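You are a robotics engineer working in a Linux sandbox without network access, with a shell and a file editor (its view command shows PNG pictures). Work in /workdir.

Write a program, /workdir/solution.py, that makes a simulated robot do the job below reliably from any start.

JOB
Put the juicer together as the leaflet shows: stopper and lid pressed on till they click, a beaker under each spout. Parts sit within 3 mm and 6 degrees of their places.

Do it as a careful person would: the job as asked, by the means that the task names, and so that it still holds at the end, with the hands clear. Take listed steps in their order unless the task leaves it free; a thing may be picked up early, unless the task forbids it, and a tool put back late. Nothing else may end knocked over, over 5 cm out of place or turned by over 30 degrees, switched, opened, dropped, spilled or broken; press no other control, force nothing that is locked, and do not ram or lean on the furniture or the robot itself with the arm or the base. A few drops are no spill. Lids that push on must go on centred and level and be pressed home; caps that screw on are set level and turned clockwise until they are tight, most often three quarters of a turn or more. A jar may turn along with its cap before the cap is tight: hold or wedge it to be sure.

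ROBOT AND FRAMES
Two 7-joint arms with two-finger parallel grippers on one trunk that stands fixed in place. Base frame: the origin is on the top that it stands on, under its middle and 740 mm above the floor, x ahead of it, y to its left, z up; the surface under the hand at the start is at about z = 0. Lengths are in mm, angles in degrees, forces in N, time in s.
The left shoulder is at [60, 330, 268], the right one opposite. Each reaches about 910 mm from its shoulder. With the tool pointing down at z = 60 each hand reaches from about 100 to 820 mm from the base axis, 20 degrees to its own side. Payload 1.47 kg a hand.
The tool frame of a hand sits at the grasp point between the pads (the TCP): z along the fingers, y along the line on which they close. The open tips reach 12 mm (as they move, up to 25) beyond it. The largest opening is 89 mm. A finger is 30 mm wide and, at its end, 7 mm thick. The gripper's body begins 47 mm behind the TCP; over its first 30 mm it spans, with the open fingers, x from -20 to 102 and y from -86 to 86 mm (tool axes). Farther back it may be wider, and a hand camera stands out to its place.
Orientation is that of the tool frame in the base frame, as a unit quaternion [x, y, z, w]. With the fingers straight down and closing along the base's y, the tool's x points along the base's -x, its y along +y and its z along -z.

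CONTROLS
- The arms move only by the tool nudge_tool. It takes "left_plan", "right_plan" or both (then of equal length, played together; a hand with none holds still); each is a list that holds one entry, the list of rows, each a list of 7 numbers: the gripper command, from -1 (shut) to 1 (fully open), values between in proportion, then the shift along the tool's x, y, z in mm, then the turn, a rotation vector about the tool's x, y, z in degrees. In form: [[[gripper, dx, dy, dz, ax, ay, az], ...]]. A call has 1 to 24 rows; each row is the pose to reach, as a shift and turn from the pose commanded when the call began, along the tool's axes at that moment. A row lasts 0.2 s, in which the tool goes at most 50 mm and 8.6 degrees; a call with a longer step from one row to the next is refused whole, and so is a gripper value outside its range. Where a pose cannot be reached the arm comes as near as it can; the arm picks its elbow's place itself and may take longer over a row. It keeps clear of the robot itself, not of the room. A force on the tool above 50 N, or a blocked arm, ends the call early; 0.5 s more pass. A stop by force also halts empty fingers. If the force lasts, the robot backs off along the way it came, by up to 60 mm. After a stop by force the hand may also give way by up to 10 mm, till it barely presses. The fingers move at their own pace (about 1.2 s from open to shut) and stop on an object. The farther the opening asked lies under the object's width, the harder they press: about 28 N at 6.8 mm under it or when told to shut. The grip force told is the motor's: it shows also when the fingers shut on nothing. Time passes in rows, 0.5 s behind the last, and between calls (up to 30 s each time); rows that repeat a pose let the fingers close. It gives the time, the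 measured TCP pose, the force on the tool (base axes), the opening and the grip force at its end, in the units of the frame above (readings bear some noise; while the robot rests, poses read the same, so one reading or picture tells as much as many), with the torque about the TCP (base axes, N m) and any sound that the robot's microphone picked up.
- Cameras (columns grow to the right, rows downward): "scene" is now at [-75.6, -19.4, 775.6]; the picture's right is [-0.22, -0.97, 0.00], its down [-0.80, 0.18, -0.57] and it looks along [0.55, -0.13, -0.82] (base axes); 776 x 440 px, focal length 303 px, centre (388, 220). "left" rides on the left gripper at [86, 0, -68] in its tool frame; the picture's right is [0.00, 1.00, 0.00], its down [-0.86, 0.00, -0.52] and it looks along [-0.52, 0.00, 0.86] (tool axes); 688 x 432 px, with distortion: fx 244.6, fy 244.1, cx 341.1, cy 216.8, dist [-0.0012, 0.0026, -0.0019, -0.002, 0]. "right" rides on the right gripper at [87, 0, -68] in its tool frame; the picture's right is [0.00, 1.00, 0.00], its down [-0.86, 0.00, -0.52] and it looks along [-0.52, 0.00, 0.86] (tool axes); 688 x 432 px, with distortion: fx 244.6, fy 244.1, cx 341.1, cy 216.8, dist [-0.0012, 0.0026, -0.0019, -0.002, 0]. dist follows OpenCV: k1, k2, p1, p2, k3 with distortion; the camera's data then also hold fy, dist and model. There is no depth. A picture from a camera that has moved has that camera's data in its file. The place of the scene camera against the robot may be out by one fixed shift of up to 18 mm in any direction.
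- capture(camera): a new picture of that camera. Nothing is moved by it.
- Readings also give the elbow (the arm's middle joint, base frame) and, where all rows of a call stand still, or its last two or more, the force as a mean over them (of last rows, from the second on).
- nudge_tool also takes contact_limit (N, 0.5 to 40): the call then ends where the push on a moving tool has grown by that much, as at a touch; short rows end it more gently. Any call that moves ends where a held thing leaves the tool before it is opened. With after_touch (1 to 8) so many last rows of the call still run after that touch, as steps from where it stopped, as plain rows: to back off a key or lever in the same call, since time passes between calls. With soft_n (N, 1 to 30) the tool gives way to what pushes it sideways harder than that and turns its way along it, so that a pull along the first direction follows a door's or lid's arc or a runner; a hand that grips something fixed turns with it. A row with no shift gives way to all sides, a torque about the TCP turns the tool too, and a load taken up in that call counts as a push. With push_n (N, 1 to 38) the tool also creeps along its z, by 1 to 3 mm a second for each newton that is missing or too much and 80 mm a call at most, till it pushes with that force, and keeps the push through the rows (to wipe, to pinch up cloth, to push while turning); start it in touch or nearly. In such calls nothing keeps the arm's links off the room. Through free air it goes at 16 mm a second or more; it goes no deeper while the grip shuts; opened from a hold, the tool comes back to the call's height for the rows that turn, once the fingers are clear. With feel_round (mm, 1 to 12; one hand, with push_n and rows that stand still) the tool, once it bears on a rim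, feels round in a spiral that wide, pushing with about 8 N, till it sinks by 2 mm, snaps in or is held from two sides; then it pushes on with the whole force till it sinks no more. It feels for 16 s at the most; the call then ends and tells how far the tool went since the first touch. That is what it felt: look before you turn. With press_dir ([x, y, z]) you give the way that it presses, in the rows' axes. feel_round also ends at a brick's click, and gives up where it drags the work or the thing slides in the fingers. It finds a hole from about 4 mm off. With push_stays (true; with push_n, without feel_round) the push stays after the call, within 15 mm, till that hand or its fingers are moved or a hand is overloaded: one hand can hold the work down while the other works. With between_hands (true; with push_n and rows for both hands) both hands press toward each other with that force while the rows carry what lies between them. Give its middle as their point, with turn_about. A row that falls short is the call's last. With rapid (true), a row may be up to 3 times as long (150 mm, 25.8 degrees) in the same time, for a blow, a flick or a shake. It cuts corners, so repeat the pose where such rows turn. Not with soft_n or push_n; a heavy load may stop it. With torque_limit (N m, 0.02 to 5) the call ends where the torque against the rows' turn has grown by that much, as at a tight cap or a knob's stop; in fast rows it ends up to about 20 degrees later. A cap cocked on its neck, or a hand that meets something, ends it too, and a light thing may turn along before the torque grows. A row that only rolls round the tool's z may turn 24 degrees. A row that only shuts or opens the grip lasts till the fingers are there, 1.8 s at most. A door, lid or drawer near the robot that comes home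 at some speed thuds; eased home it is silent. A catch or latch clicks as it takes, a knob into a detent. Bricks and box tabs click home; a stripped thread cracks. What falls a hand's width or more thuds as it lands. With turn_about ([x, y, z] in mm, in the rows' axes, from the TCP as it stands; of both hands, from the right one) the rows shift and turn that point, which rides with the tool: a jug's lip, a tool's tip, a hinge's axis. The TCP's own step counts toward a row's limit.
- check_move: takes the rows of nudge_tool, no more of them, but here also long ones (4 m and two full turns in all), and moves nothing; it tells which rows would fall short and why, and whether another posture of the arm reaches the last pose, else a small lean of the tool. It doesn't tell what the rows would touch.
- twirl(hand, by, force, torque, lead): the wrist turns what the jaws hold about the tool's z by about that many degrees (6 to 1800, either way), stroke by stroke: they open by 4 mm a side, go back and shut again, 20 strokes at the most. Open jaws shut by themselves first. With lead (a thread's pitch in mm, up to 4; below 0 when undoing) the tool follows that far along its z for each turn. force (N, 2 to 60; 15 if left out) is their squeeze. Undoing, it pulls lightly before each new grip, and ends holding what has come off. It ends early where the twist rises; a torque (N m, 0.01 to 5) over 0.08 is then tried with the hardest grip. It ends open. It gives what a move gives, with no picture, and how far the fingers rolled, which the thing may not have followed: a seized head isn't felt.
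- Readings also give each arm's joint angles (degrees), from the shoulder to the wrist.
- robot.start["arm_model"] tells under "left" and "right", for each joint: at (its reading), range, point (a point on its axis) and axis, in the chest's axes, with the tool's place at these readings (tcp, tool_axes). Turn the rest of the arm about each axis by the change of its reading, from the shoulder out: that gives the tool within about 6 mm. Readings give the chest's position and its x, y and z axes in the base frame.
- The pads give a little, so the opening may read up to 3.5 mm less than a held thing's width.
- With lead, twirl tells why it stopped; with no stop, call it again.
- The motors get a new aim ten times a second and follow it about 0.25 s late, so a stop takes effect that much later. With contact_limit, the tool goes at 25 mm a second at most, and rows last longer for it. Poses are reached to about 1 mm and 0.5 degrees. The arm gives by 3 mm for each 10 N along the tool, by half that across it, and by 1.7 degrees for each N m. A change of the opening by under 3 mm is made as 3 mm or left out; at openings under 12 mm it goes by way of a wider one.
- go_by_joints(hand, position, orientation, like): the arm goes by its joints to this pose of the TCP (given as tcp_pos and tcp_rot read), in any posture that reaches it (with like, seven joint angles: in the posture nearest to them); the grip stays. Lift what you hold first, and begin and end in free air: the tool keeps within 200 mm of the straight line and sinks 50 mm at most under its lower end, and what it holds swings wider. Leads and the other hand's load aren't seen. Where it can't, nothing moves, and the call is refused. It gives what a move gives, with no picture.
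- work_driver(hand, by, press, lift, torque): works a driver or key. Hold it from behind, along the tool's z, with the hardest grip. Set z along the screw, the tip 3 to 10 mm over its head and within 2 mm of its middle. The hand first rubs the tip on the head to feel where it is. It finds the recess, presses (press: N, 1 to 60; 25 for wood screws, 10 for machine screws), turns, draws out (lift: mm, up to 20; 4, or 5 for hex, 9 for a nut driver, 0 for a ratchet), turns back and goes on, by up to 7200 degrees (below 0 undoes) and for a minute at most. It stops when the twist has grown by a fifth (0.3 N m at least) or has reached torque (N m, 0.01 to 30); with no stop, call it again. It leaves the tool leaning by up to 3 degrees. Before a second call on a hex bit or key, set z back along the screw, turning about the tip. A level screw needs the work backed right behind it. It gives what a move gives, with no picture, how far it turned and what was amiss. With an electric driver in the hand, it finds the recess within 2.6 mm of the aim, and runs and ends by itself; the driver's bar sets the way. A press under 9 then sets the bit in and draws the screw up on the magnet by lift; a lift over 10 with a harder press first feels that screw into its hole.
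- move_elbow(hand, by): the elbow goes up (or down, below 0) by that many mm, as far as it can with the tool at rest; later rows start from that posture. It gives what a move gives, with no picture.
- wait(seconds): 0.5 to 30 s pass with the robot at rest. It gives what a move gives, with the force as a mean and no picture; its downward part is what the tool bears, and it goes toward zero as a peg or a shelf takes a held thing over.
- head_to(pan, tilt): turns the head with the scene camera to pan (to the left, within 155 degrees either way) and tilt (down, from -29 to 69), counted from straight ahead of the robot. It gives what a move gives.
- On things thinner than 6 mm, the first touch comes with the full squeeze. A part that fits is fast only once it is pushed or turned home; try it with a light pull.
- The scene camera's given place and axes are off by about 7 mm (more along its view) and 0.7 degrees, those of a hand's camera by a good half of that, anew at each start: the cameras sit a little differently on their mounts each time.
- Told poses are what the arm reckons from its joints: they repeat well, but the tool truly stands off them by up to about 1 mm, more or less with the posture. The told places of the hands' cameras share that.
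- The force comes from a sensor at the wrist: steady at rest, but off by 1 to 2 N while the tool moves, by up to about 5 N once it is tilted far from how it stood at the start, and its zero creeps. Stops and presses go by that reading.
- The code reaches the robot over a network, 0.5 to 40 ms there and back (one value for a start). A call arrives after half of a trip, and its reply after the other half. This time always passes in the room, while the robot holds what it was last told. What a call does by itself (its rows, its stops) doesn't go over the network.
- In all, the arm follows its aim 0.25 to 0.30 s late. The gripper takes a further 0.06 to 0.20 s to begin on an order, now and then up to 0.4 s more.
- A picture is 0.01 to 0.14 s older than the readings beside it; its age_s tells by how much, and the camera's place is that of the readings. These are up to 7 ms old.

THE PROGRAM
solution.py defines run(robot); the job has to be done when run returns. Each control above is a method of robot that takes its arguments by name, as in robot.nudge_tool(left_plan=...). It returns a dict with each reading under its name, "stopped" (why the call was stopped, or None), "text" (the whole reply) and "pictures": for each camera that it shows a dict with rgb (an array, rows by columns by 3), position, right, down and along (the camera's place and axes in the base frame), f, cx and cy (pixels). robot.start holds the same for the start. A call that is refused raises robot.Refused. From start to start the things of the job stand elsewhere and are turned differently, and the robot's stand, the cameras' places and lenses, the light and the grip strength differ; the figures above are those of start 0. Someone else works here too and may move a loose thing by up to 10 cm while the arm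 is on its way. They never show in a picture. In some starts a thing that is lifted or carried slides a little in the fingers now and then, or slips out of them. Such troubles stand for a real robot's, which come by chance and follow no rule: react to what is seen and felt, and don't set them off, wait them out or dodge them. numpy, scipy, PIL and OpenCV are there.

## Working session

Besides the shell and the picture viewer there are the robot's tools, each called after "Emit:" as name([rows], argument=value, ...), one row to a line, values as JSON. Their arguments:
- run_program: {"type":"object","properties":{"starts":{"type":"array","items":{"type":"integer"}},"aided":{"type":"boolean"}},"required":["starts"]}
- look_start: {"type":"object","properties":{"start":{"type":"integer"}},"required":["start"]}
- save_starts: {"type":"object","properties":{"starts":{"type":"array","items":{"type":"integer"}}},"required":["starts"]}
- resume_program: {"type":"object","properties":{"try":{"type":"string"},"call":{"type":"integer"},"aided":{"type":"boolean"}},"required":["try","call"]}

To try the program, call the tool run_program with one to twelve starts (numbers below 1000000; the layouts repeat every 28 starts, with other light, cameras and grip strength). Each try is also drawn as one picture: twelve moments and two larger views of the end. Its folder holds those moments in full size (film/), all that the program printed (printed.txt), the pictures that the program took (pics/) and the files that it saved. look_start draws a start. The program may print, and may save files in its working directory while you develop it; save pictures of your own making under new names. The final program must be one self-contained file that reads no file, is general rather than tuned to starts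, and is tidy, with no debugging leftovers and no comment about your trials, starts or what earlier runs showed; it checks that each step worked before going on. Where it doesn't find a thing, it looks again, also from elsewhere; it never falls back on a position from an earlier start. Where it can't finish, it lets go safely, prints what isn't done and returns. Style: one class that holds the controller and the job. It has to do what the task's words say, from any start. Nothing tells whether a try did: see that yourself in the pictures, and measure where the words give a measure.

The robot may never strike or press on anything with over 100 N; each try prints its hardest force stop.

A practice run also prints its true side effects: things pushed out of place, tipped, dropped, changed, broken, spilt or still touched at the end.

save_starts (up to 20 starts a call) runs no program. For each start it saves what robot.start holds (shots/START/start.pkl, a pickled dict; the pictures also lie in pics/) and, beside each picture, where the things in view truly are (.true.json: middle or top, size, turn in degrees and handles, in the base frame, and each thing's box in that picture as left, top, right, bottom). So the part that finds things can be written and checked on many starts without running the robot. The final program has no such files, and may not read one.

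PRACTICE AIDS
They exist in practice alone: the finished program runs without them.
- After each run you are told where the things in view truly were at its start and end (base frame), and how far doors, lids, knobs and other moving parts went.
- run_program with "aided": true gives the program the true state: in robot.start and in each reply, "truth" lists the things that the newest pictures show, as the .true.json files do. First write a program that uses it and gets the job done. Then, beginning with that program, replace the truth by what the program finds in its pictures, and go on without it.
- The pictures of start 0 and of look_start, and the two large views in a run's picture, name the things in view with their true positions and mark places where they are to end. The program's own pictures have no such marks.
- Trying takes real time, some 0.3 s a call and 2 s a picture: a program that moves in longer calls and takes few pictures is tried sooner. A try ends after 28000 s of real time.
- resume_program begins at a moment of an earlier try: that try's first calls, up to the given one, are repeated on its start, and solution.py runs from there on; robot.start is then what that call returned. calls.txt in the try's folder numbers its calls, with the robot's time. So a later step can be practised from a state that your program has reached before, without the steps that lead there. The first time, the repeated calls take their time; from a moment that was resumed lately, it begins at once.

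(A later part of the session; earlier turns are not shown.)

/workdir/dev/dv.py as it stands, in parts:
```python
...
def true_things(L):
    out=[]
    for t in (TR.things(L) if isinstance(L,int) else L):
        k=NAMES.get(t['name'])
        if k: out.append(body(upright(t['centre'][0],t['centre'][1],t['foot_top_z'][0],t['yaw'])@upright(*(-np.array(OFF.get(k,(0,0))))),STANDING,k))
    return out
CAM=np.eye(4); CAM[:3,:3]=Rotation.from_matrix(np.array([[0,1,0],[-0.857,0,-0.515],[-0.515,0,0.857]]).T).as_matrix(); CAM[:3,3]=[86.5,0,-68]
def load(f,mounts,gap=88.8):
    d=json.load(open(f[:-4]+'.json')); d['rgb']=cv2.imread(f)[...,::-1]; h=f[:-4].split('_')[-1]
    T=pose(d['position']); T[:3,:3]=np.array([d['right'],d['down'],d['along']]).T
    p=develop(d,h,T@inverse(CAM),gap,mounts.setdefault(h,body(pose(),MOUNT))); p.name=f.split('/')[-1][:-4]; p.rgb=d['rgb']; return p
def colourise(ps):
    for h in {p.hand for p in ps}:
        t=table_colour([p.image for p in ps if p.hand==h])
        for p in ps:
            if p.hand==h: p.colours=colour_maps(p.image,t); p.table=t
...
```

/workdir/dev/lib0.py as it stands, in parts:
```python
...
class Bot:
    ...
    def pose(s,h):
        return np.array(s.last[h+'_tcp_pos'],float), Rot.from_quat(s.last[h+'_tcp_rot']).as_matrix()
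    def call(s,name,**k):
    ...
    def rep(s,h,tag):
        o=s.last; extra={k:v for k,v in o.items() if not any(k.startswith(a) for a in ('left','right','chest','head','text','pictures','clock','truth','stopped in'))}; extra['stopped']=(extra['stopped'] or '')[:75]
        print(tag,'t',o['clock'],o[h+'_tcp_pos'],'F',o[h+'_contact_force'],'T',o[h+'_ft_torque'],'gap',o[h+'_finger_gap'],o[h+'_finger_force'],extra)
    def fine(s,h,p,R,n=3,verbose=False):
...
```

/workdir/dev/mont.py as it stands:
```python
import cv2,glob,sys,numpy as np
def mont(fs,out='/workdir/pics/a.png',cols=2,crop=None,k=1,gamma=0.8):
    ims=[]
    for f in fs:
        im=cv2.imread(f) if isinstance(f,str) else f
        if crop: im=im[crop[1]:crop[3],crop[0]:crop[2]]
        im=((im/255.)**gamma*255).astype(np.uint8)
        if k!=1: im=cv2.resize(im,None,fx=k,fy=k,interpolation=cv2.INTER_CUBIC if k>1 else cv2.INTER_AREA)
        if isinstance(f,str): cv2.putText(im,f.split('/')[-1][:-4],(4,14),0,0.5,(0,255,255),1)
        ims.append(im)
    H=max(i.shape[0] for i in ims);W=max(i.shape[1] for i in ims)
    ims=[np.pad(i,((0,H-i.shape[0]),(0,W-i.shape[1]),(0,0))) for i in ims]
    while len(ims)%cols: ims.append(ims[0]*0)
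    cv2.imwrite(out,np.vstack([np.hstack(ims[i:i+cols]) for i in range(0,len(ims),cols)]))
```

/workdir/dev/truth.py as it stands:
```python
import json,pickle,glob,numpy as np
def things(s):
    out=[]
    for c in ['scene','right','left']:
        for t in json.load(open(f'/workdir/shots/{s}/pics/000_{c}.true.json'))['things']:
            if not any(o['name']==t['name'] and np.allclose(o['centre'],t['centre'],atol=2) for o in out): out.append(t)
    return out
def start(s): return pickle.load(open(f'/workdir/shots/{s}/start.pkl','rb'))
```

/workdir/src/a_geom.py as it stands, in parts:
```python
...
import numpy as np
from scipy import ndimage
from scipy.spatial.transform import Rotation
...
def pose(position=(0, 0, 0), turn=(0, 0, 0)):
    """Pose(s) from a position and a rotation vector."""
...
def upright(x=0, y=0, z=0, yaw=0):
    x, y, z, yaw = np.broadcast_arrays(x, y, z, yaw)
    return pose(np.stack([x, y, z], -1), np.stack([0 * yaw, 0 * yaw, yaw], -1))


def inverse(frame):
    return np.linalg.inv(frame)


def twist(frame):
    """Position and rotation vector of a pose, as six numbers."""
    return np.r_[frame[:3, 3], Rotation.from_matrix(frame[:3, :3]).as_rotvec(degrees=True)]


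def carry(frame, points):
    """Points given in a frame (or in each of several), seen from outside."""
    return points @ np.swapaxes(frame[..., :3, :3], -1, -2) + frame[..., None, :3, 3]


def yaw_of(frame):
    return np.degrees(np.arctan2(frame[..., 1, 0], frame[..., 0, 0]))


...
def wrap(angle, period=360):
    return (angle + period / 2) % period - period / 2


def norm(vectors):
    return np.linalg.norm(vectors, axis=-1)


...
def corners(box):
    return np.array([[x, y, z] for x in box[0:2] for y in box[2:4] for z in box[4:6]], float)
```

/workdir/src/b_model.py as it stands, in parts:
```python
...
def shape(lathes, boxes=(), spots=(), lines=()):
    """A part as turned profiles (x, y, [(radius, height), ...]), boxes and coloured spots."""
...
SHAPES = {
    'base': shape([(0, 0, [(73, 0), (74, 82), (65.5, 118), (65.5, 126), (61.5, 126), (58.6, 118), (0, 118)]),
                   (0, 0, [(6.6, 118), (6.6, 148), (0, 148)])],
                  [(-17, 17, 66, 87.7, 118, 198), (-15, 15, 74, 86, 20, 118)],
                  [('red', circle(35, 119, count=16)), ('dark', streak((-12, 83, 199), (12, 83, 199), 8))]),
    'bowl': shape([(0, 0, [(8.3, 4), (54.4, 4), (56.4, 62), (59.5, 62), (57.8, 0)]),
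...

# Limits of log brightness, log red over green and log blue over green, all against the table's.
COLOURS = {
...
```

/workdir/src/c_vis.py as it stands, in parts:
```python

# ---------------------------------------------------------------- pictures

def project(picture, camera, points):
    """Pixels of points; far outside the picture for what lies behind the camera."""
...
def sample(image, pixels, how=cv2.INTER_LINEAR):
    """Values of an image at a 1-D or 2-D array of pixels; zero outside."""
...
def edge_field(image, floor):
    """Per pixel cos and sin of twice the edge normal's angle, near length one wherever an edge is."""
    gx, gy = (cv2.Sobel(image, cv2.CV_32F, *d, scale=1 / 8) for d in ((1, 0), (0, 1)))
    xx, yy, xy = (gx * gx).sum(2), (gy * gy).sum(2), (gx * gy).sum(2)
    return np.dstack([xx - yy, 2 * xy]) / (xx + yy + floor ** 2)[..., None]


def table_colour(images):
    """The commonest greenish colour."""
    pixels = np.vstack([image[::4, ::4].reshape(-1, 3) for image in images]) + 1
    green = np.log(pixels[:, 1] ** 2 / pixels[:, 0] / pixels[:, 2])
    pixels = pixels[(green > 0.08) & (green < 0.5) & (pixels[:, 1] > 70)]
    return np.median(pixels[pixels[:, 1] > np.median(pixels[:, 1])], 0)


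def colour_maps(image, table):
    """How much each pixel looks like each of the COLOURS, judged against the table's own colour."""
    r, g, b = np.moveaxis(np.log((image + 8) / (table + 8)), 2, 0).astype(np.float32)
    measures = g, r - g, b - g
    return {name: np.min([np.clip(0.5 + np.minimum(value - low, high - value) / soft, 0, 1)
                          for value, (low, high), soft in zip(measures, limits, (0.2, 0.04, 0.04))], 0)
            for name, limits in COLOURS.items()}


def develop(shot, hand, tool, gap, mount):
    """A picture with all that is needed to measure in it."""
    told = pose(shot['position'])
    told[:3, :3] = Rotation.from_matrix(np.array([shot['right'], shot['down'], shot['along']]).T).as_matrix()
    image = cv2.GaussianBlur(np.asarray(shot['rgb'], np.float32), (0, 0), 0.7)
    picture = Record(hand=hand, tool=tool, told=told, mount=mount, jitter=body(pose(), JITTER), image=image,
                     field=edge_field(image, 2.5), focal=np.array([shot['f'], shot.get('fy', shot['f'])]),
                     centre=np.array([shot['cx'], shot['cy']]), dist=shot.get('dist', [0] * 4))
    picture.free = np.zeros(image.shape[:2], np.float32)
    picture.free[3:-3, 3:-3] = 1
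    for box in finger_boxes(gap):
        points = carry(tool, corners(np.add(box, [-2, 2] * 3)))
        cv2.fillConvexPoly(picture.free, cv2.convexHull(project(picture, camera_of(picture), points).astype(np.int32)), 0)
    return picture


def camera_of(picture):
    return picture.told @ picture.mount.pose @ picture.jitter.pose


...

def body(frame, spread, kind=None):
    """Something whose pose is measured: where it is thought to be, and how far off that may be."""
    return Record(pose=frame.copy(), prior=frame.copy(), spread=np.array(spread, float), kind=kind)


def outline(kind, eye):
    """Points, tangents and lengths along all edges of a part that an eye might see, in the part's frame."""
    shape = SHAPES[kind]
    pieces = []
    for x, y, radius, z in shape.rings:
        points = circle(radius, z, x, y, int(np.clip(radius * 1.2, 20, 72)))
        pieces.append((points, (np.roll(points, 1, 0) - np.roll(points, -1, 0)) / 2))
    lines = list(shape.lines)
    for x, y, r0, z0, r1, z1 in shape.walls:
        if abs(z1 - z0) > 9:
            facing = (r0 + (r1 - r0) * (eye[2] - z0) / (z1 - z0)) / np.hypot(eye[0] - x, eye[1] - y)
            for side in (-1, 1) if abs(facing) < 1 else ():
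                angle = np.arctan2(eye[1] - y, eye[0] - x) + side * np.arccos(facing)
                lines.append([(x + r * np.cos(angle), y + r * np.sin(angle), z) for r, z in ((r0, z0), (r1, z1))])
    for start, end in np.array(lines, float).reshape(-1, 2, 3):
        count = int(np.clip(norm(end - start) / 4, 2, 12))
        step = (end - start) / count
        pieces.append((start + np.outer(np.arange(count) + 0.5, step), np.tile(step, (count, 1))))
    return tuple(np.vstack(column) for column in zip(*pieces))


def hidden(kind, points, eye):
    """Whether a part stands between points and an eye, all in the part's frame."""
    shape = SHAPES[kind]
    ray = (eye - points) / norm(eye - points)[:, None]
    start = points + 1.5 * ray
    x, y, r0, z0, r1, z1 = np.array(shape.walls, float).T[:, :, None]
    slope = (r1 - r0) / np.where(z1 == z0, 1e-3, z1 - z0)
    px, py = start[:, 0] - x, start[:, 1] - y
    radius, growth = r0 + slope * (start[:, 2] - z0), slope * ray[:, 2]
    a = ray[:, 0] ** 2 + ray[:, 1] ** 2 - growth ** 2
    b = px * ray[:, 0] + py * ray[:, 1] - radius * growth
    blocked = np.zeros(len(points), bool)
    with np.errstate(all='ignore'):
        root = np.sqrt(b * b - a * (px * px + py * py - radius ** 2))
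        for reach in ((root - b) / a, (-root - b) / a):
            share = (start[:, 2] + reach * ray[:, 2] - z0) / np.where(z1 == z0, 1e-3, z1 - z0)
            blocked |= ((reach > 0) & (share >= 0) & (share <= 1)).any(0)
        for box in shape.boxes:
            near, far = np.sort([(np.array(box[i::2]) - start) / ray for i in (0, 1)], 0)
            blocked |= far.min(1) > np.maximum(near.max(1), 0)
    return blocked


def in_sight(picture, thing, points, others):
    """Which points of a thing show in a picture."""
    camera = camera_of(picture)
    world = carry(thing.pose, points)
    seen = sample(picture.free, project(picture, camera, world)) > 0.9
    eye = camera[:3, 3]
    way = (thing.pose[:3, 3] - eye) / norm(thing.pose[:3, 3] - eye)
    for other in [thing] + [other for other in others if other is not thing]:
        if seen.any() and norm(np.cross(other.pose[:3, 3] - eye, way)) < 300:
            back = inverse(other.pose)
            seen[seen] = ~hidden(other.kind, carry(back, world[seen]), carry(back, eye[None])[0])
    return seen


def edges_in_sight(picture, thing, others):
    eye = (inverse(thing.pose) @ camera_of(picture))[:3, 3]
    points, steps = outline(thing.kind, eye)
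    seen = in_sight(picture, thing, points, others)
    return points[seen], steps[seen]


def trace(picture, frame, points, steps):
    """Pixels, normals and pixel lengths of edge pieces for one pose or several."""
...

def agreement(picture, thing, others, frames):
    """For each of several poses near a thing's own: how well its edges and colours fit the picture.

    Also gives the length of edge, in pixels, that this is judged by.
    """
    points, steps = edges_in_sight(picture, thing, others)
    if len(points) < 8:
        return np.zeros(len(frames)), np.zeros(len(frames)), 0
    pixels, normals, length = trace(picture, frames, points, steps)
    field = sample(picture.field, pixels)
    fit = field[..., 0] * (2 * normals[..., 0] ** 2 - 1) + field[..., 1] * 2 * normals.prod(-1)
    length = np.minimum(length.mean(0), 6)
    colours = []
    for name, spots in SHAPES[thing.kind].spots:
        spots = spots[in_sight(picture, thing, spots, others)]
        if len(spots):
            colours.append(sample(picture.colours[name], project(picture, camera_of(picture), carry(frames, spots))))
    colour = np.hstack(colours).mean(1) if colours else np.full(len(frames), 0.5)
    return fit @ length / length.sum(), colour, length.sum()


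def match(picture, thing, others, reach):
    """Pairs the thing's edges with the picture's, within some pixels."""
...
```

View /workdir/pics/a.png

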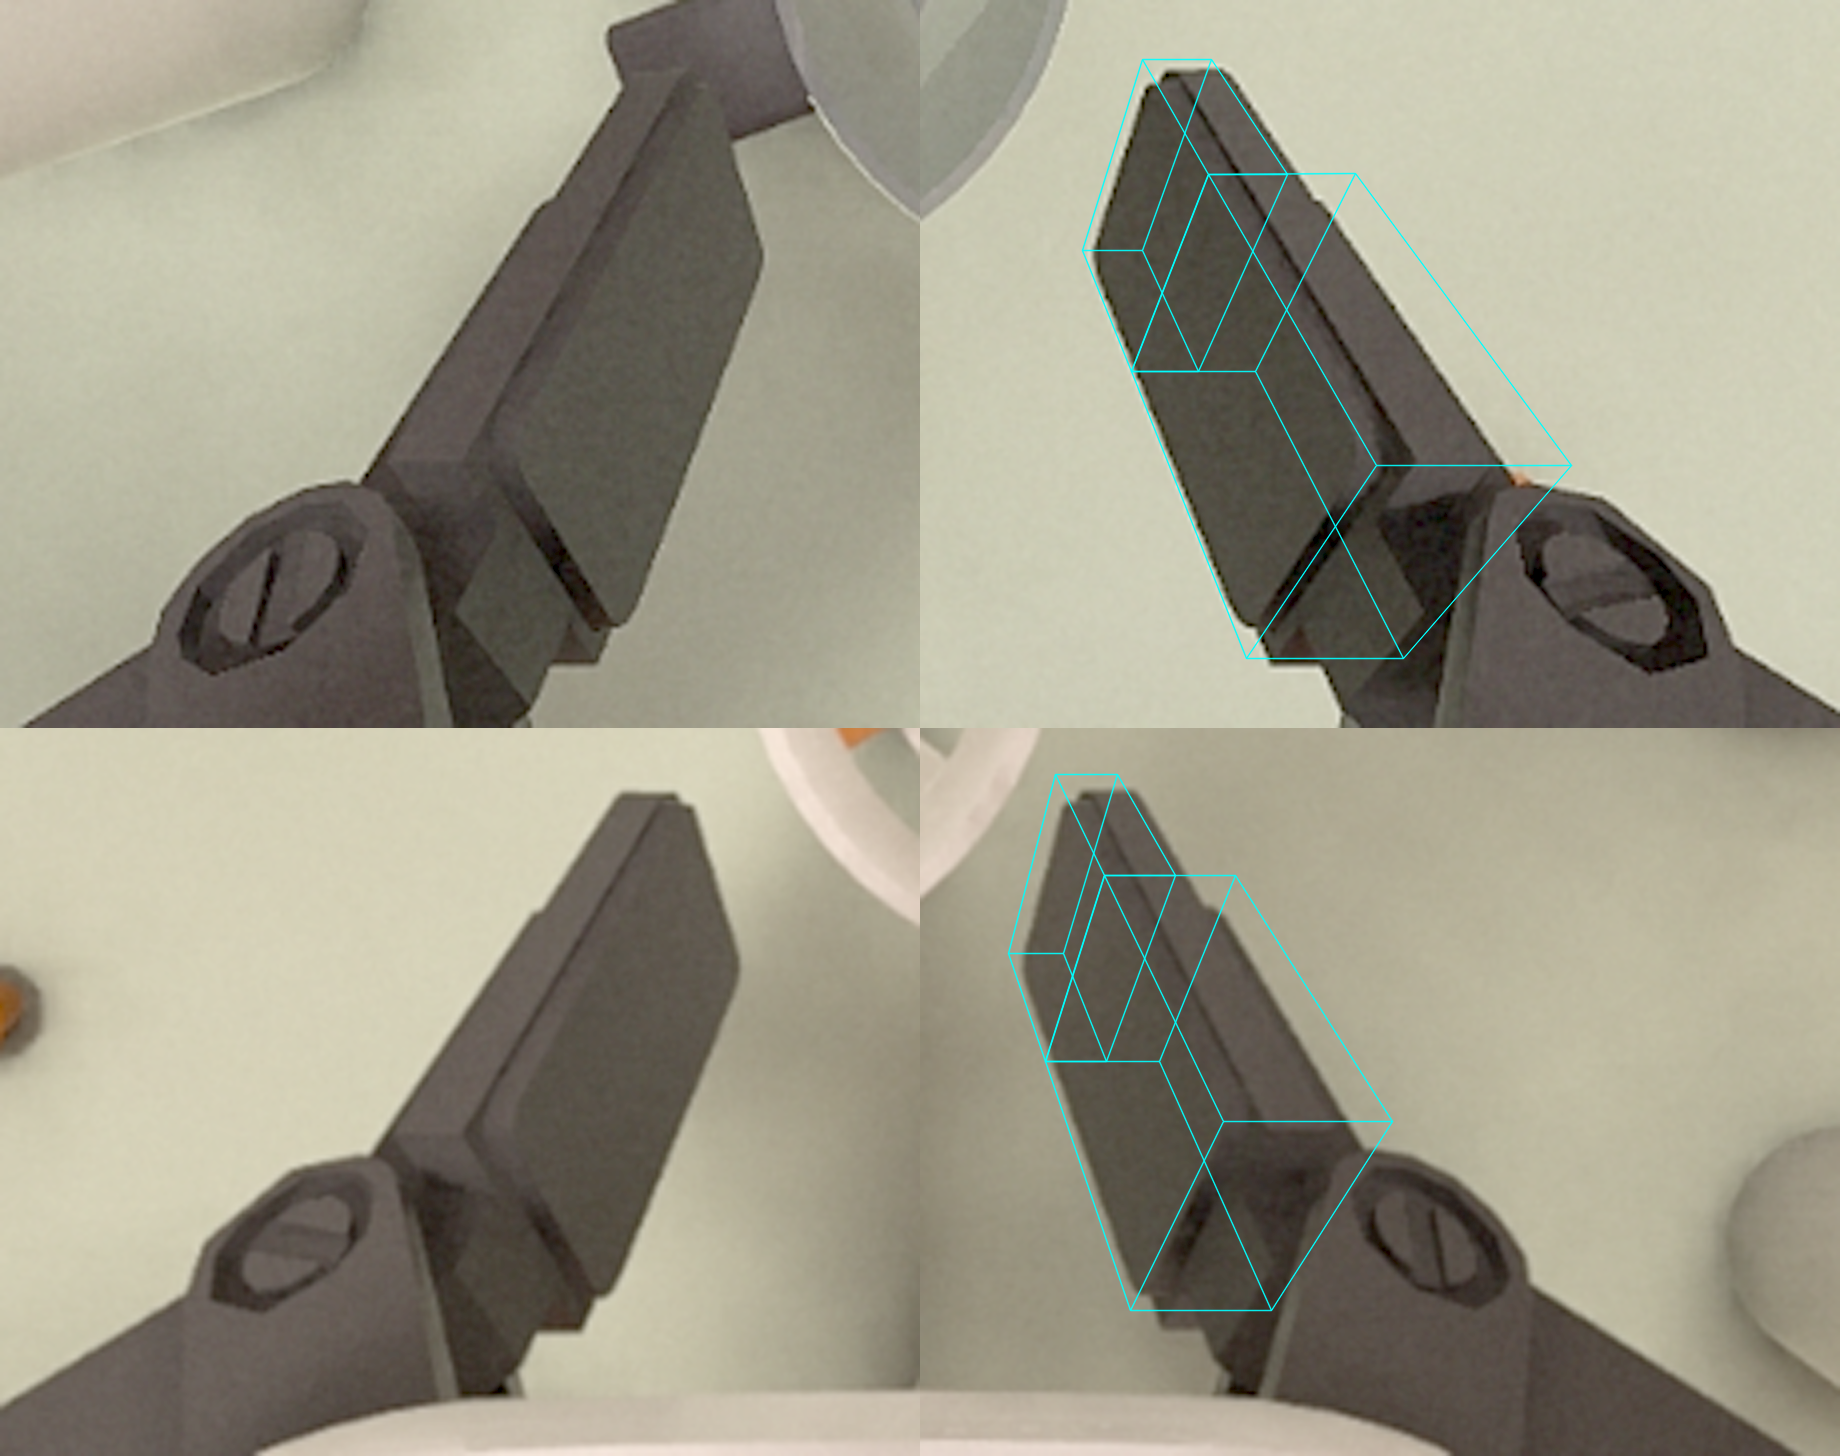

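```bash
cd /workdir && cat > dev/t5.py <<'EOF'
from dv import *
o=[]
for s in range(28):
    st=TR.start(s)
    for h in ('left','right'):
        d=st['pictures'][h]; T=pose(st[h+'_tcp_pos']); T[:3,:3]=Rotation.from_quat(st[h+'_tcp_rot']).as_matrix()
        C=pose(d['position']); C[:3,:3]=np.array([d['right'],d['down'],d['along']]).T
        o.append([*twist(inverse(CAM)@inverse(T)@C),st[h+'_finger_gap'],d['f'],d['cx'],d['cy']])
o=np.array(o); print(o.mean(0),o.std(0))
MM={31:{'right':[-2.43,-0.74,-5.84,0.25,-0.34,0.08],'left':[4.37,0.93,3.42,0.21,-0.06,-0.31]},35:{'right':[3.81,-4.18,4.2,-0.02,-0.34,-0.05]},36:{'right':[0.81,3.78,3.7,0.21,0.01,-0.22],'left':[0.32,1.33,-1.27,-0.41,-0.25,0.02]},41:{'right':[-1.56,0.2,1.17,0.31,0.03,0.13],'left':[-2.65,4.41,4.11,0.49,-0.2,-0.11]},47:{'right':[0.37,-0.07,-0.41,0.26,-0.23,0.14]},55:{'right':[0.63,3.85,-0.57,0.48,0.17,-0.14],'left':[3.41,1.52,1.16,0.03,0.,-0.21]},0:{'right':[-1.41,-0.08,5.4,-0.18,-0.5,0.24],'left':[3.01,0.7,-3.56,0.24,0.02,-0.15]}}
L=[[(-14.5,44.5,8),(-14.5,44.5,-23)],[(-12,44.5,11),(12,44.5,11)],[(15,51.5,10),(15,51.5,-3)],[(15,52.5,-7),(15,52.5,-26)],[(15,47,11.5),(15,50.5,11.5)],[(-15,48,-28),(-15,51,-28)]]
D=[(0,1,0),(0,0,1),(0,1,0),(0,1,0),(0,0,1),(0,0,1)]
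for s,mm in MM.items():
    for h,m in mm.items():
        M={h:body(pose(m[:3],m[3:]),MOUNT)}
        fs=sorted(glob.glob(f'/workdir/runs/009_start{s}/pics/*{h}.png' if s else f'/workdir/runs/005_start0/pics/*{h}.png'))[1:13]
        ps=[load(f,M) for f in fs]; p=ps[0]; p.image=np.median([q.image for q in ps],0).astype(np.float32); p.field=edge_field(p.image,2.5); p.free[:]=1
        row=[]
        for l,d in zip(L,D):
            for sg in (1,-1):
                SHAPES['f']=shape([(0,0,[(0,500),(0,501)])],lines=[np.array(l)*[1,sg,1]]); t=body(p.tool,STANDING,'f')
                pts,found,nor,w=match(p,t,[],5); f=lambda q:((project(p,camera_of(p),carry(t.pose,q))-found)*nor).sum(1)
                row.append(np.median(-f(pts)/(f(pts+np.array(d)*[1,sg,1])-f(pts))) if len(pts) else np.nan)
        print(s,h[0],np.array(row))
EOF
cd dev && python3 t5.py
```

```text
[  0.04  -0.25   0.67  -0.15  -0.01   0.01  88.82 244.6  341.1  216.8 ] [0.53 0.73 0.58 0.07 0.07 0.05 0.08 0.   0.   0.  ]
31 r [-0.17 -0.13 -0.66 -0.43  0.28  0.27  0.32  0.89 -1.67 -1.48 -0.62 -0.42]
31 l [-0.    0.21 -1.39 -1.62  0.59  0.8   0.84  0.23 -2.02 -1.93 -1.42 -0.59]
35 r [ 0.54 -0.76 -2.24 -0.32  0.95 -0.16  1.29 -0.3  -0.7   0.57 -1.04 -1.15]
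36 r [ 0.38 -0.69 -2.3  -0.32  0.7  -0.2   0.35 -0.51 -2.53 -2.4  -1.18 -1.11]
36 l [-0.06 -0.27 -2.91 -2.35  0.48  0.32  0.56  0.14 -3.46   nan  0.76   nan]
41 r [ 0.04 -0.35 -1.98 -1.23  0.66  0.29  0.41  0.32 -1.78 -2.43   nan  0.68]
41 l [ 0.27 -0.74 -2.68 -1.14  0.83 -0.31  0.15 -0.54 -3.14 -2.11 -0.56 -1.13]
47 r [ 0.28 -0.38 -1.64 -0.78  0.89  0.25  0.88  0.24 -1.78 -2.04 -1.16 -1.15]
55 r [ 0.15 -0.02 -0.48 -0.14  0.52  0.54  0.35  0.33 -0.71 -0.87 -0.07 -0.02]
55 l [ 0.63 -0.63 -2.79 -0.83  0.81 -0.36  1.12 -0.85  0.86 -0.5  -1.28 -1.4 ]
0 r [-0.07  0.13 -0.4  -0.47  0.84  0.97  0.41  0.9  -0.8  -0.75 -0.36 -0.31]
0 l [ 0.44 -0.23 -2.11 -1.48  0.95  0.32  1.43  0.09 -1.99 -2.58 -1.52 -1.65]
```

```bash
cd /workdir && python3 - <<'EOF'
s=open('src/b_model.py').read()
a=s.index("# Limits of log"); 
s=s[:a]+'''# The outline of the wide open fingers in the tool's frame, by which a hand camera is set true.
SHAPES['fingers'] = shape([], lines=[np.multiply(line, (1, side, 1)) for side in (-1, 1) for line in (
    [(-14.5, 44.5, 8), (-14.5, 44.5, -23)], [(-12, 44.5, 10.2), (12, 44.5, 10.2)], [(15, 52, 10), (15, 52, -3)],
    [(15, 52.8, -7), (15, 52.8, -26)], [(-15, 48, -28.4), (-15, 51, -28.4)])])

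# The circle by which a part is first spotted: its height and radius, and a colour and the radius it shows at.
MARKS = {
    'base': (126, 65, 'red', 35), 'bowl': (4, 54.4, 'glass', 30), 'stopper': (25.5, 10.8, 'orange', 6),
    'cage': (71, 52, 'white', 52), 'strainer': (85, 45.7, 'brown', 45.7), 'auger': (52, 36, 'dark', 24),
    'lid': (52.6, 60, 'glass', 45), 'pusher': (77.3, 24.5, 'dark', 16), 'beaker': (100, 27.2, 'white', 27.2),
}

# After what turn about its axis a part looks the same again; the others are round.
PERIOD = {'base': 360, 'bowl': 360, 'lid': 360, 'cage': 180}

# Limits of log brightness, log red over green and log blue over green, all against the table's.
COLOURS = {
    'table': ((-0.9, 0.35), (-0.05, 0.045), (-0.07, 0.04)),
    'white': ((-0.45, 1), (0.025, 0.2), (0.035, 0.2)),
    'glass': ((-0.9, -0.25), (-0.03, 0.11), (0.055, 0.22)),
    'dark': ((-4, -0.8), (0.03, 0.3), (0.02, 0.3)),
    'red': ((-4, -0.6), (0.42, 3), (-0.2, 0.3)),
    'orange': ((-1.4, 0.1), (0.36, 1.2), (-3, -0.22)),
    'brown': ((-1.4, -0.35), (0.13, 0.42), (-0.55, -0.06)),
}

# How far off a pose may be: three shifts and three turns.
JITTER = (0.4, 0.4, 0.4, 0.06, 0.06, 0.06)      # a told camera pose, from picture to picture
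MOUNT = (4, 4, 4, 0.4, 0.4, 0.4)                # a camera on its mount
FINGERS = (0.2, 0.2, 0.4, 0.1, 0.1, 0.1)        # the open fingers in the tool's frame
STANDING = (10, 10, 0.01, 0.01, 0.01, 10)       # a part on the table


# ---------------------------------------------------------------- the hand

def tip_reach(gap):
    """How far the finger tips stand beyond the TCP."""
    return 55 * np.sqrt(1 - ((gap / 2 - 9) / 55) ** 2) - 30


def finger_boxes(gap, tip=None):
    half, tip = gap / 2, tip or tip_reach(gap)
    right = [(half, half + 8, tip - 17, tip), (half, half + 10, tip - 40, tip - 17),
             (half, half + 26, tip - 62, tip - 40), (half, half + 44, tip - 85, tip - 62)]
    return [(-15, 15, *sorted((side * a, side * b)), z0, z1) for a, b, z0, z1 in right for side in (-1, 1)]

'''
open('src/b_model.py','w').write(s)

s=open('src/c_vis.py').read()
a=s.index("def table_colour"); b=s.index("def colour_maps")
s=s[:a]+'''def table_colour(pictures):
    """The table's colour as a camera gives it: that of most of the ground ahead of the robot."""
    ground = np.mgrid[120:460:10, -700:400:10, 0:1].reshape(3, -1).T
    pixels = []
    for picture in pictures:
        where = project(picture, camera_of(picture), ground)
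        pixels.append(sample(picture.image, where[sample(picture.free, where) > 0.9]))
    pixels = np.vstack(pixels) + 8
    tint = np.log(pixels[:, ::2] / pixels[:, 1:2])
    alike = norm(tint - np.median(tint, 0)) < 0.04
    return np.percentile(pixels[alike], 65, axis=0) - 8


'''+s[b:]
s=s.replace('''    picture.free[3:-3, 3:-3] = 1
    for box in finger_boxes(gap):
        points = carry(tool, corners(np.add(box, [-2, 2] * 3)))
        cv2.fillConvexPoly(picture.free, cv2.convexHull(project(picture, camera_of(picture), points).astype(np.int32)), 0)
''','''    picture.free[3:-18, 3:-3] = 1
    for box in finger_boxes(gap):
        pixels = project(picture, camera_of(picture), carry(tool, corners(np.add(box, [-1.5, 1.5] * 3))))
        cv2.fillConvexPoly(picture.free, cv2.convexHull(pixels.astype(np.int32)), 0)
''')
a=s.index("def body("); b=s.index("def outline")
s=s[:a]+'''def body(frame, spread, kind=None):
    """Something whose pose is measured."""
    thing = Record(kind=kind)
    believe(thing, frame, spread)
    return thing


def believe(thing, frame, spread, about=np.eye(4)):
    """Sets where a thing is thought to be, and how far off that may be in a frame of its own."""
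    axes, origin = about[:3, :3].T, about[:3, 3]
    change = np.block([[axes, axes @ np.radians(np.cross(np.eye(3), origin)).T], [0 * axes, axes]])
    thing.pose, thing.prior = frame.copy(), frame.copy()
    thing.certainty = change.T @ np.diag(np.array(spread, float) ** -2) @ change


'''+s[b:]
s=s.replace("x, y, r0, z0, r1, z1 = np.array(shape.walls, float).T[:, :, None]","x, y, r0, z0, r1, z1 = np.reshape(shape.walls, (-1, 6)).T[:, :, None]")
s=s.replace('''    camera = camera_of(picture)
    world = carry(thing.pose, points)
    seen =''','''    if thing.kind == 'fingers':
        return np.ones(len(points), bool)
    camera = camera_of(picture)
    world = carry(thing.pose, points)
    seen =''')
a=s.index("def agreement")
s=s[:a]+'''def aligned(picture, pixels, normals):
    """From -1 to 1: whether the picture has an edge across these normals."""
    field = sample(picture.field, pixels)
    return field[..., 0] * (2 * normals[..., 0] ** 2 - 1) + field[..., 1] * 2 * normals.prod(-1)


def agreement(picture, thing, others, frames):
    """How well a thing's edges and colours would fit a picture at each of several poses near its own.

    The fit runs up to one. With it comes the length of edge, in pixels, that it is judged by.
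    """
    points, steps = edges_in_sight(picture, thing, others)
    if len(points) < 8:
        return np.zeros(len(frames)), 0
    pixels, normals, length = trace(picture, frames, points, steps)
    length = np.minimum(length.mean(0), 6)
    edges = aligned(picture, pixels, normals) @ length / length.sum()
    colours = []
    for name, spots in SHAPES[thing.kind].spots:
        spots = carry(frames, spots[in_sight(picture, thing, spots, others)])
        colours.append(sample(picture.colours[name], project(picture, camera_of(picture), spots)))
    colours = np.hstack(colours + [np.full((len(frames), 1), 0.7)])
    return edges * (0.4 + 0.6 * colours.mean(1)), length.sum()


def best_shift(picture, thing, others, roam):
    """The thing's pose, shifted level by up to some mm to where it fits a picture best; the fit; its weight."""
    frames = upright(*np.mgrid[-roam:roam:11j, -roam:roam:11j].reshape(2, -1)) @ thing.pose
    fit, weight = agreement(picture, thing, others, frames)
    return frames[fit.argmax()], fit.max(), weight


def match(picture, thing, others, reach):
    """Pairs the thing's edges with the picture's, within some pixels."""
    points, steps = edges_in_sight(picture, thing, others)
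    pixels, normals, length = trace(picture, thing.pose, points, steps)
    offsets = np.arange(-reach - 1, reach + 1.1, 0.25)
    values = sample(picture.image, pixels[:, None] + normals[:, None] * offsets[:, None], cv2.INTER_CUBIC)
    slope, offsets = norm(values[:, 4:] - values[:, :-4]), offsets[3:-3]
    before, here, after = slope[:, :-2], slope[:, 1:-1], slope[:, 2:]
    merit = (here >= before) * (here > after) * (here > 3) * here / (here + 12) * np.exp(-(offsets / reach) ** 2)
    best = np.arange(len(points)), merit.argmax(1)
    bend = np.minimum(before[best] - 2 * here[best] + after[best], -1e-6)
    offset = offsets[best[1]] + np.clip(0.125 * (before[best] - after[best]) / bend, -0.25, 0.25)
    found = pixels + normals * offset[:, None]
    weight = (merit[best] > 0) * np.maximum(aligned(picture, found, normals), 0) ** 2 * np.minimum(length / 6, 1)
    keep = weight > 0.02
    return points[keep], found[keep], normals[keep], weight[keep]


def levers(frame, points, pulls):
    """How residuals change with a small shift and turn of their points about a frame."""
    return np.hstack([pulls @ frame[:3, :3], np.radians(np.cross(points - frame[:3, 3], pulls) @ frame[:3, :3])])


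def adjust(pairs, reach, cameras):
    """Moves things, and if asked the cameras too, till matched edges meet. Gives what is then sure of each."""
    moving = [thing for _, thing, _ in pairs]
    if cameras:
        moving += [picture.mount for picture, _, _ in pairs] + [picture.jitter for picture, _, _ in pairs]
    moving = list({id(thing): thing for thing in moving}.values())
    slot = {id(thing): np.arange(6) + 6 * i for i, thing in enumerate(moving)}
    for _ in range(3):
        normal = linalg.block_diag(*[thing.certainty for thing in moving])
        push = -normal @ np.concatenate([twist(inverse(thing.prior) @ thing.pose) for thing in moving])
        for picture, thing, (points, found, normals, weight) in pairs:
            camera, world = camera_of(picture), carry(thing.pose, points)
            error = ((project(picture, camera, world) - found) * normals).sum(1)
            local = (world - camera[:3, 3]) @ camera[:3, :3]
            pulls = normals * picture.focal / local[:, 2:]
            pulls = np.c_[pulls, -(pulls * local[:, :2]).sum(1) / local[:, 2]] @ camera[:3, :3].T
            rows, index = levers(thing.pose, world, pulls), slot[id(thing)]
            if cameras:
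                rows = np.hstack([rows, np.tile(-levers(camera, world, pulls), 2)])
                index = np.r_[index, slot[id(picture.mount)], slot[id(picture.jitter)]]
            weighted = rows.T * weight / (1 + (3 * error / reach) ** 2)
            normal[np.ix_(index, index)] += weighted @ rows
            push[index] -= weighted @ error
        doubt = inverse(normal)
        for thing, step in zip(moving, (doubt @ push).reshape(-1, 2, 3)):
            thing.pose = thing.pose @ pose(*step)
    return {key: inverse(doubt[np.ix_(index, index)]) for key, index in slot.items()}


def refine(sightings, others=(), reaches=(3, 2, 1.5), cameras=False):
    """Fits things to pictures, given as (picture, thing). What is learnt about the cameras is kept."""
    for reach in reaches:
        pairs = [(picture, thing, match(picture, thing, others, reach)) for picture, thing in sightings]
        certainty = adjust(pairs, reach, cameras)
    for picture, _ in sightings if cameras else ():
        picture.mount.prior, picture.mount.certainty = picture.mount.pose, certainty[id(picture.mount)]


def set_true(pictures):
    """Finds how a camera sits on its hand from the open fingers in its pictures."""
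    still = Record(**vars(pictures[0]))
    still.image = np.median([picture.image for picture in pictures], 0).astype(np.float32)
    still.field, still.jitter = edge_field(still.image, 6), body(pose(), [0.001] * 6)
    fingers = body(still.tool, FINGERS, 'fingers')
    shifts = pose(np.mgrid[-9:9:19j, -9:9:19j, -9:9:13j].reshape(3, -1).T)
    fit, _ = agreement(still, fingers, [], still.told @ inverse(shifts) @ inverse(still.told) @ still.tool)
    still.mount.pose = shifts[fit.argmax()]
    refine([(still, fingers)], reaches=(4, 3, 2), cameras=True)


# ---------------------------------------------------------------- finding parts

def mark_map(picture, kind, xs, ys):
    """On a level grid: how much a picture shows the mark of a part, and what that counts for."""
    height, radius, colour, spot = MARKS[kind]
    step, camera = xs[1] - xs[0], camera_of(picture)
    grid = np.stack(np.broadcast_arrays(xs[:, None], ys, float(height)), -1)
    pixels = project(picture, camera, grid)
    free = sample(picture.free, pixels)
    field = edge_field(sample(picture.image, pixels), 2.5) * free[..., None]
    span = int(radius / step) + 4
    across, along = np.mgrid[-span:span + 1, -span:span + 1] * step
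    angle = 2 * np.arctan2(across, along)

    def round_about(values, ring, factor=1):
        kernel = np.exp(-((np.hypot(across, along) - ring) / step) ** 2)
        return cv2.filter2D(values, -1, kernel * factor / kernel.sum(), borderType=cv2.BORDER_CONSTANT)

    seen = round_about(free, radius)
    edges = round_about(field[..., 0], radius, np.cos(angle)) + round_about(field[..., 1], radius, np.sin(angle))
    tint = round_about(sample(picture.colours[colour], pixels) * free, spot) / np.maximum(round_about(free, spot), 0.5)
    nearness = np.minimum(400 / norm(grid - camera[:3, 3]), 1.3)
    return np.maximum(edges, 0) / np.maximum(seen, 0.5) * tint, np.maximum(2 * seen - 1, 0) * nearness ** 4


def spot(pictures, kind, area, count):
    """The likeliest places of a part in an area (x from, to, y from, to)."""
    xs, ys = np.arange(area[0], area[1], 2.0), np.arange(area[2], area[3], 2.0)
    total, weight = np.zeros((2, len(xs), len(ys)))
    for picture in pictures:
        near = abs(ys - picture.told[1, 3]) < 560
        if near.sum() > 20:
            score, counts = mark_map(picture, kind, xs, ys[near])
            total[:, near] += counts * cv2.GaussianBlur(cv2.dilate(score, np.ones((3, 3))), (0, 0), 1)
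            weight[:, near] += counts
    score = total / (weight + 0.25)
    peaks = np.argwhere((score == ndimage.maximum_filter(score, 15)) & (score > max(0.03, 0.25 * score.max())))
    return [(xs[i], ys[j]) for i, j in sorted(peaks, key=lambda peak: -score[tuple(peak)])[:count]]


def size_up(pictures, kind, x, y, others):
    """A part stood at a place and turned to fit the best pictures of it, with its fit and those sightings."""
    thing = body(upright(x, y), STANDING, kind)
    near = [picture for picture in pictures if norm(picture.told[:3, 3] - [x, y, 0]) < 720]
    tried = [(picture, *best_shift(picture, thing, others, 7)) for picture in near]
    tried = [(picture, body(frame, STANDING, kind), weight) for picture, frame, _, weight in tried if weight > 25]
    tried.sort(key=lambda entry: -entry[2])
    yaw, thing.fit, thing.views = 0, 0, []
    if kind in PERIOD and tried:
        yaws = np.arange(0, PERIOD[kind], 2.5).reshape(-1, 6)
        fits = np.zeros(yaws.shape)
        for picture, view, weight in tried[:4]:
            for row, some in zip(fits, yaws):
                view.pose = view.prior @ upright(yaw=some.mean())
                row += weight * agreement(picture, view, others, view.prior @ upright(yaw=some))[0]
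        yaw = yaws.flat[fits.argmax()]
    total = 1e-6
    for picture, view, _ in tried:
        view.pose = view.prior @ upright(yaw=yaw)
        view.pose, fit, weight = best_shift(picture, view, others, 3)
        thing.views.append((picture, view, fit))
        thing.fit, total = thing.fit + fit * weight ** 2, total + weight ** 2
    thing.fit /= total
    believe(thing, upright(x, y, 0, yaw), STANDING)
    return thing


def settle(things, others, cameras):
    """Fits newly spotted things to all the pictures in which they showed well."""
    good = [(picture, thing, view) for thing in things for picture, view, fit in thing.views if fit > 0.6 * thing.fit]
    pairs = [(picture, thing, match(picture, view, [other for other in others if other is not thing], 2))
             for picture, thing, view in good]
    adjust(pairs, 15, cameras)
    adjust(pairs, 4, cameras)
    refine([(picture, thing) for picture, thing, _ in good], others, (2, 1.5), cameras)

'''
open('src/c_vis.py','w').write(s)
s=open('src/a_geom.py').read().replace("from scipy import ndimage","from scipy import linalg, ndimage"); open('src/a_geom.py','w').write(s)
s=open('dev/dv.py').read().replace("table_colour([p.image for p in ps if p.hand==h])","table_colour([p for p in ps if p.hand==h])").replace("CAM[:3,3]=[86.5,0,-68]","CAM[:3,3]=[86.5,0,-68]; CAM=CAM@pose([0.04,-0.25,0.67],[-0.15,0,0])"); open('dev/dv.py','w').write(s)
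EOF
cat > dev/t6.py <<'EOF'
from dv import *
for s in map(int,sys.argv[1:]):
    M={}; ps=[load(f,M) for f in sorted(glob.glob(f'/workdir/runs/009_start{s}/pics/*.png'))[3:]]; colourise(ps); t0=time.time()
    for h in M: set_true([p for p in ps if p.hand==h])
    print(s,{h:twist(M[h].pose) for h in M},ps[0].table,ps[-1].table)
    T=true_things(s%28); F=[]
    for k in MARKS:
        C=[size_up(ps,k,x,y,[]) for x,y in spot(ps,k,(-60,740,-1150,800),5 if k=='beaker' else 3)]
        o=[]
        for c in C:
            t=min([t for t in T if t.kind==k],key=lambda t:norm(t.pose[:2,3]-c.pose[:2,3])); d=norm(t.pose[:2,3]-c.pose[:2,3])
            o.append(f"{c.fit:.2f}"+(f"*({d:.0f},{wrap(yaw_of(c.pose)-yaw_of(t.pose),PERIOD.get(k,1)):.0f})" if d<15 else f"@{c.pose[:2,3]}"))
        print('  ',k,*o)
        F+=sorted(C,key=lambda c:-c.fit)[:2 if k=='beaker' else 1]
    t1=time.time(); settle(F,F,True)
    print('  ',{h:twist(M[h].pose) for h in M},round(t1-t0),round(time.time()-t1,1))
    print('   ',' '.join(f"{c.kind[:4]}({d[0]:.1f},{d[1]:.1f},{wrap(yaw_of(c.pose)-yaw_of(t.pose),PERIOD.get(c.kind,.01)):.1f})" for c in F for t in [min([t for t in T if t.kind==c.kind],key=lambda t:norm(t.pose[:2,3]-c.pose[:2,3]))] for d in [c.pose[:2,3]-t.pose[:2,3]]))
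    pickle.dump((ps,F,M),open(f'/tmp/sv{s}.pkl','wb'))
EOF
cd dev && export OMP_NUM_THREADS=1 OPENBLAS_NUM_THREADS=1; (python3 t6.py 31 35 36 > /tmp/o1 2>&1 & python3 t6.py 41 47 55 > /tmp/o2 2>&1; wait); cat /tmp/o1 /tmp/o2
```

```text
31 {'right': array([-3.05, -1.09, -6.45,  0.11, -0.12, -0.03]), 'left': array([ 3.88,  0.45,  3.67,  0.05,  0.17, -0.3 ])} [166.01 161.27 135.22] [178.17 164.74 131.27]
   base 0.79*(3,1)
   bowl 0.10@[ 586. -440.] 0.29@[ 554. -422.] 0.59*(3,0)
   stopper 0.82*(1,-0)
   cage 0.71*(1,-79) 0.18@[608. 688.]
   strainer 0.84*(1,0)
   auger 0.67*(3,0) 0.27@[14. -2.] 0.30@[ 452. -166.]
   lid 0.68*(1,1) 0.31@[ 122. -514.]
   pusher 0.70*(2,-0) 0.55@[ 408. -636.] 0.47@[362. 192.]
   beaker 0.80*(1,0) 0.80*(1,0) 0.27@[528. 308.] 0.21@[578. 170.] 0.26@[522. 158.]
   {'right': array([-2.44, -0.88, -6.3 ,  0.23, -0.35,  0.06]), 'left': array([ 4.36,  0.73,  3.43,  0.18, -0.05, -0.29])} 18 0.4
    base(-0.6,-0.6,-0.3) bowl(-1.5,-1.1,-0.2) stop(-0.5,-0.3,0.0) cage(-0.6,-0.5,-74.6) stra(0.7,-0.7,0.0) auge(-0.0,-0.1,0.0) lid(0.4,-0.3,1.6) push(0.0,-0.0,0.0) beak(-0.7,-0.4,-0.0) beak(-0.1,-1.0,-0.0)
35 {'right': array([ 2.39, -3.99,  3.76,  0.22,  0.02, -0.08]), 'left': array([-0.36, -2.64, -6.13,  0.2 ,  0.04,  0.05])} [165.72 165.21 134.86] [158.66 162.71 134.43]
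   base 0.78*(1,-1)
   bowl 0.66*(2,0) 0.32@[ 460. -820.] 0.20@[ 432. -352.]
   stopper 0.88*(2,0)
   cage 0.76*(1,0) 0.30@[290. 582.] 0.32@[290. 628.]
   strainer 0.86*(1,0)
   auger 0.71*(1,0) 0.26@[14.  0.] 0.30@[416. 642.]
   lid 0.62*(1,-0) 0.28@[ 214. -786.] 0.18@[ 406. -350.]
   pusher 0.81*(1,0) 0.44@[ 478. -152.] 0.60@[406. 638.]
   beaker 0.81*(2,0) 0.61*(5,-0) 0.25@[558. 462.] 0.20@[ 618. -174.] 0.19@[618. 228.]
   {'right': array([ 3.09, -4.45,  4.15, -0.05, -0.26, -0.03]), 'left': array([-0.74, -2.25, -6.23,  0.41,  0.18, -0.02])} 16 0.4
    base(-1.8,-1.3,-0.1) bowl(0.1,-2.1,0.5) stop(-0.2,-0.9,0.0) cage(-0.7,-0.5,-2.1) stra(-0.5,-0.4,-0.0) auge(-0.4,-0.5,0.0) lid(0.2,-1.3,-2.3) push(-0.5,-0.3,0.0) beak(-0.2,-0.3,-0.0) beak(0.6,-1.4,-0.0)
36 {'right': array([ 0.51,  2.85,  3.52,  0.02, -0.09, -0.17]), 'left': array([-0.31,  1.03, -0.61,  0.03, -0.04,  0.  ])} [169.79 161.95 127.47] [162.96 161.53 131.15]
   base 0.78*(2,-1)
   bowl 0.63*(3,-1) 0.21@[ 502. -220.] 0.11@[ 522. -202.]
   stopper 0.84*(2,-0) 0.41@[ 136. -840.] 0.41@[ 136. -916.]
   cage 0.62*(1,0) 0.23@[ 542. -778.] 0.20@[ 572. -786.]
   strainer 0.83*(1,0)
   auger 0.72*(2,-0) 0.27@[ 248. -834.] 0.27@[ 350. -834.]
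   lid 0.59*(2,2) 0.26@[270. -96.] 0.19@[454. 336.]
   pusher 0.72*(1,0) 0.39@[ 278. -280.] 0.43@[434. 470.]
   beaker 0.78*(1,-0) 0.81*(3,0) 0.43@[ 176. -922.] 0.42@[ 176. -864.] 0.46@[ 176. -986.]
   {'right': array([ 0.22,  3.  ,  3.58,  0.11,  0.06, -0.18]), 'left': array([ 0.19,  0.53, -0.74, -0.48, -0.26,  0.04])} 14 0.5
    base(-1.2,0.4,-0.0) bowl(-2.5,0.2,-0.7) stop(-1.2,0.9,0.0) cage(-1.1,0.3,-3.5) stra(-1.0,-0.2,-0.0) auge(-0.8,-0.4,0.0) lid(-0.7,0.8,-1.0) push(-0.7,-0.0,-0.0) beak(-0.8,0.3,-0.0) beak(-1.9,0.3,0.0)
41 {'right': array([-1.63, -0.63,  1.37,  0.18, -0.06,  0.1 ]), 'left': array([-2.97,  2.56,  4.68,  0.03, -0.25, -0.02])} [151.58 154.62 126.91] [163.94 159.61 128.5 ]
   base 0.80*(1,1)
   bowl 0.32@[ 456. -484.] 0.61*(4,0) 0.20@[326.  30.]
   stopper 0.74*(1,0) 0.25@[666. 136.]
   cage 0.70*(0,2) 0.19@[610. 688.] 0.10@[586. 568.]
   strainer 0.83*(1,0)
   auger 0.71*(2,-0) 0.22@[20.  0.]
   lid 0.64*(2,-1) 0.31@[ 106. -516.] 0.18@[326.  26.]
   pusher 0.71*(3,0) 0.50@[388. 180.] 0.38@[ 496. -610.]
   beaker 0.83*(3,0) 0.84*(2,0) 0.22@[568. 584.] 0.26@[512. 676.] 0.21@[532. 352.]
   {'right': array([-1.72, -0.43,  1.22,  0.24,  0.04,  0.13]), 'left': array([-3.27,  3.2 ,  4.29,  0.35, -0.12, -0.12])} 21 0.7
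    base(-1.0,-0.6,-0.2) bowl(-1.7,1.3,-0.7) stop(-0.7,-0.2,-0.0) cage(-0.6,-0.1,-3.0) stra(-0.1,-0.2,0.0) auge(-0.2,-0.6,0.0) lid(-0.3,-0.7,0.2) push(0.5,-1.2,0.0) beak(0.2,-0.5,-0.0) beak(-0.8,-0.0,0.0)
47 {'right': array([-0.44, -0.33, -0.42,  0.15, -0.02,  0.1 ]), 'left': array([  0.04,  -1.12, -10.24,   0.12,  -0.05,  -0.11])} [145.47 144.87 116.97] [151.4  148.13 117.8 ]
   base 0.79*(1,-1)
   bowl 0.62*(5,1) 0.23@[ 446. -442.] 0.23@[496.  80.]
   stopper 0.85*(3,0) 0.39@[302. 368.]
   cage 0.70*(1,0) 0.16@[652. 220.] 0.09@[634. 626.]
   strainer 0.82*(2,0)
   auger 0.67*(2,0) 0.23@[14.  0.] 0.27@[470.  86.]
   lid 0.59*(0,-2) 0.29@[ 240. -418.] 0.19@[472.  88.]
   pusher 0.71*(0,0) 0.51@[372. 138.] 0.41@[ 486. -632.]
   beaker 0.82*(0,0) 0.76*(1,0) 0.29@[556. 728.] 0.23@[ 184. -868.] 0.37@[ 506. -928.]
   {'right': array([ 0.02, -0.32, -0.18,  0.23, -0.19,  0.2 ]), 'left': array([ -0.46,  -0.58, -11.62,   0.18,   0.12,  -0.33])} 15 0.5
    base(-0.2,0.5,-0.3) bowl(-0.5,-1.2,0.0) stop(-0.3,0.7,-0.0) cage(-0.8,-0.5,-4.1) stra(-0.8,0.8,-0.0) auge(0.5,-0.6,0.0) lid(-0.5,0.4,-0.9) push(-0.4,0.3,0.0) beak(0.3,0.5,0.0) beak(-0.9,-0.7,-0.0)
55 {'right': array([ 0.97,  3.4 , -1.16,  0.08, -0.01, -0.06]), 'left': array([ 2.44,  1.03,  1.26,  0.03,  0.17, -0.08])} [203.   167.66 123.84] [150.02 146.41 119.52]
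   base 0.77*(2,-1)
   bowl 0.61*(3,-0) 0.28@[ 466. -532.] 0.22@[428. -76.]
   stopper 0.79*(0,-0) 0.32@[572. 682.] 0.31@[404. 348.]
   cage 0.63*(1,0) 0.10@[646. 730.] 0.17@[640. 448.]
   strainer 0.82*(1,0)
   auger 0.66*(1,0) 0.24@[14.  0.] 0.25@[408. 138.]
   lid 0.61*(1,1) 0.26@[ 264. -458.] 0.25@[412. -64.]
   pusher 0.81*(1,0) 0.54@[ 282. -634.] 0.40@[494. 166.]
   beaker 0.85*(2,0) 0.75*(2,0) 0.28@[560. 764.] 0.26@[618. 530.] 0.20@[616. 150.]
   {'right': array([ 0.61,  4.02, -1.14,  0.49,  0.16, -0.15]), 'left': array([ 2.45,  1.14,  1.11, -0.  ,  0.14, -0.17])} 16 0.4
    base(0.8,-0.8,-0.5) bowl(-0.3,-2.0,0.3) stop(0.3,-0.6,-0.0) cage(0.1,-0.7,-3.2) stra(0.1,-0.2,0.0) auge(0.2,-0.6,0.0) lid(-0.2,-1.4,-0.9) push(-0.5,-0.6,0.0) beak(0.2,-0.5,-0.0) beak(-0.5,-1.1,0.0)
```

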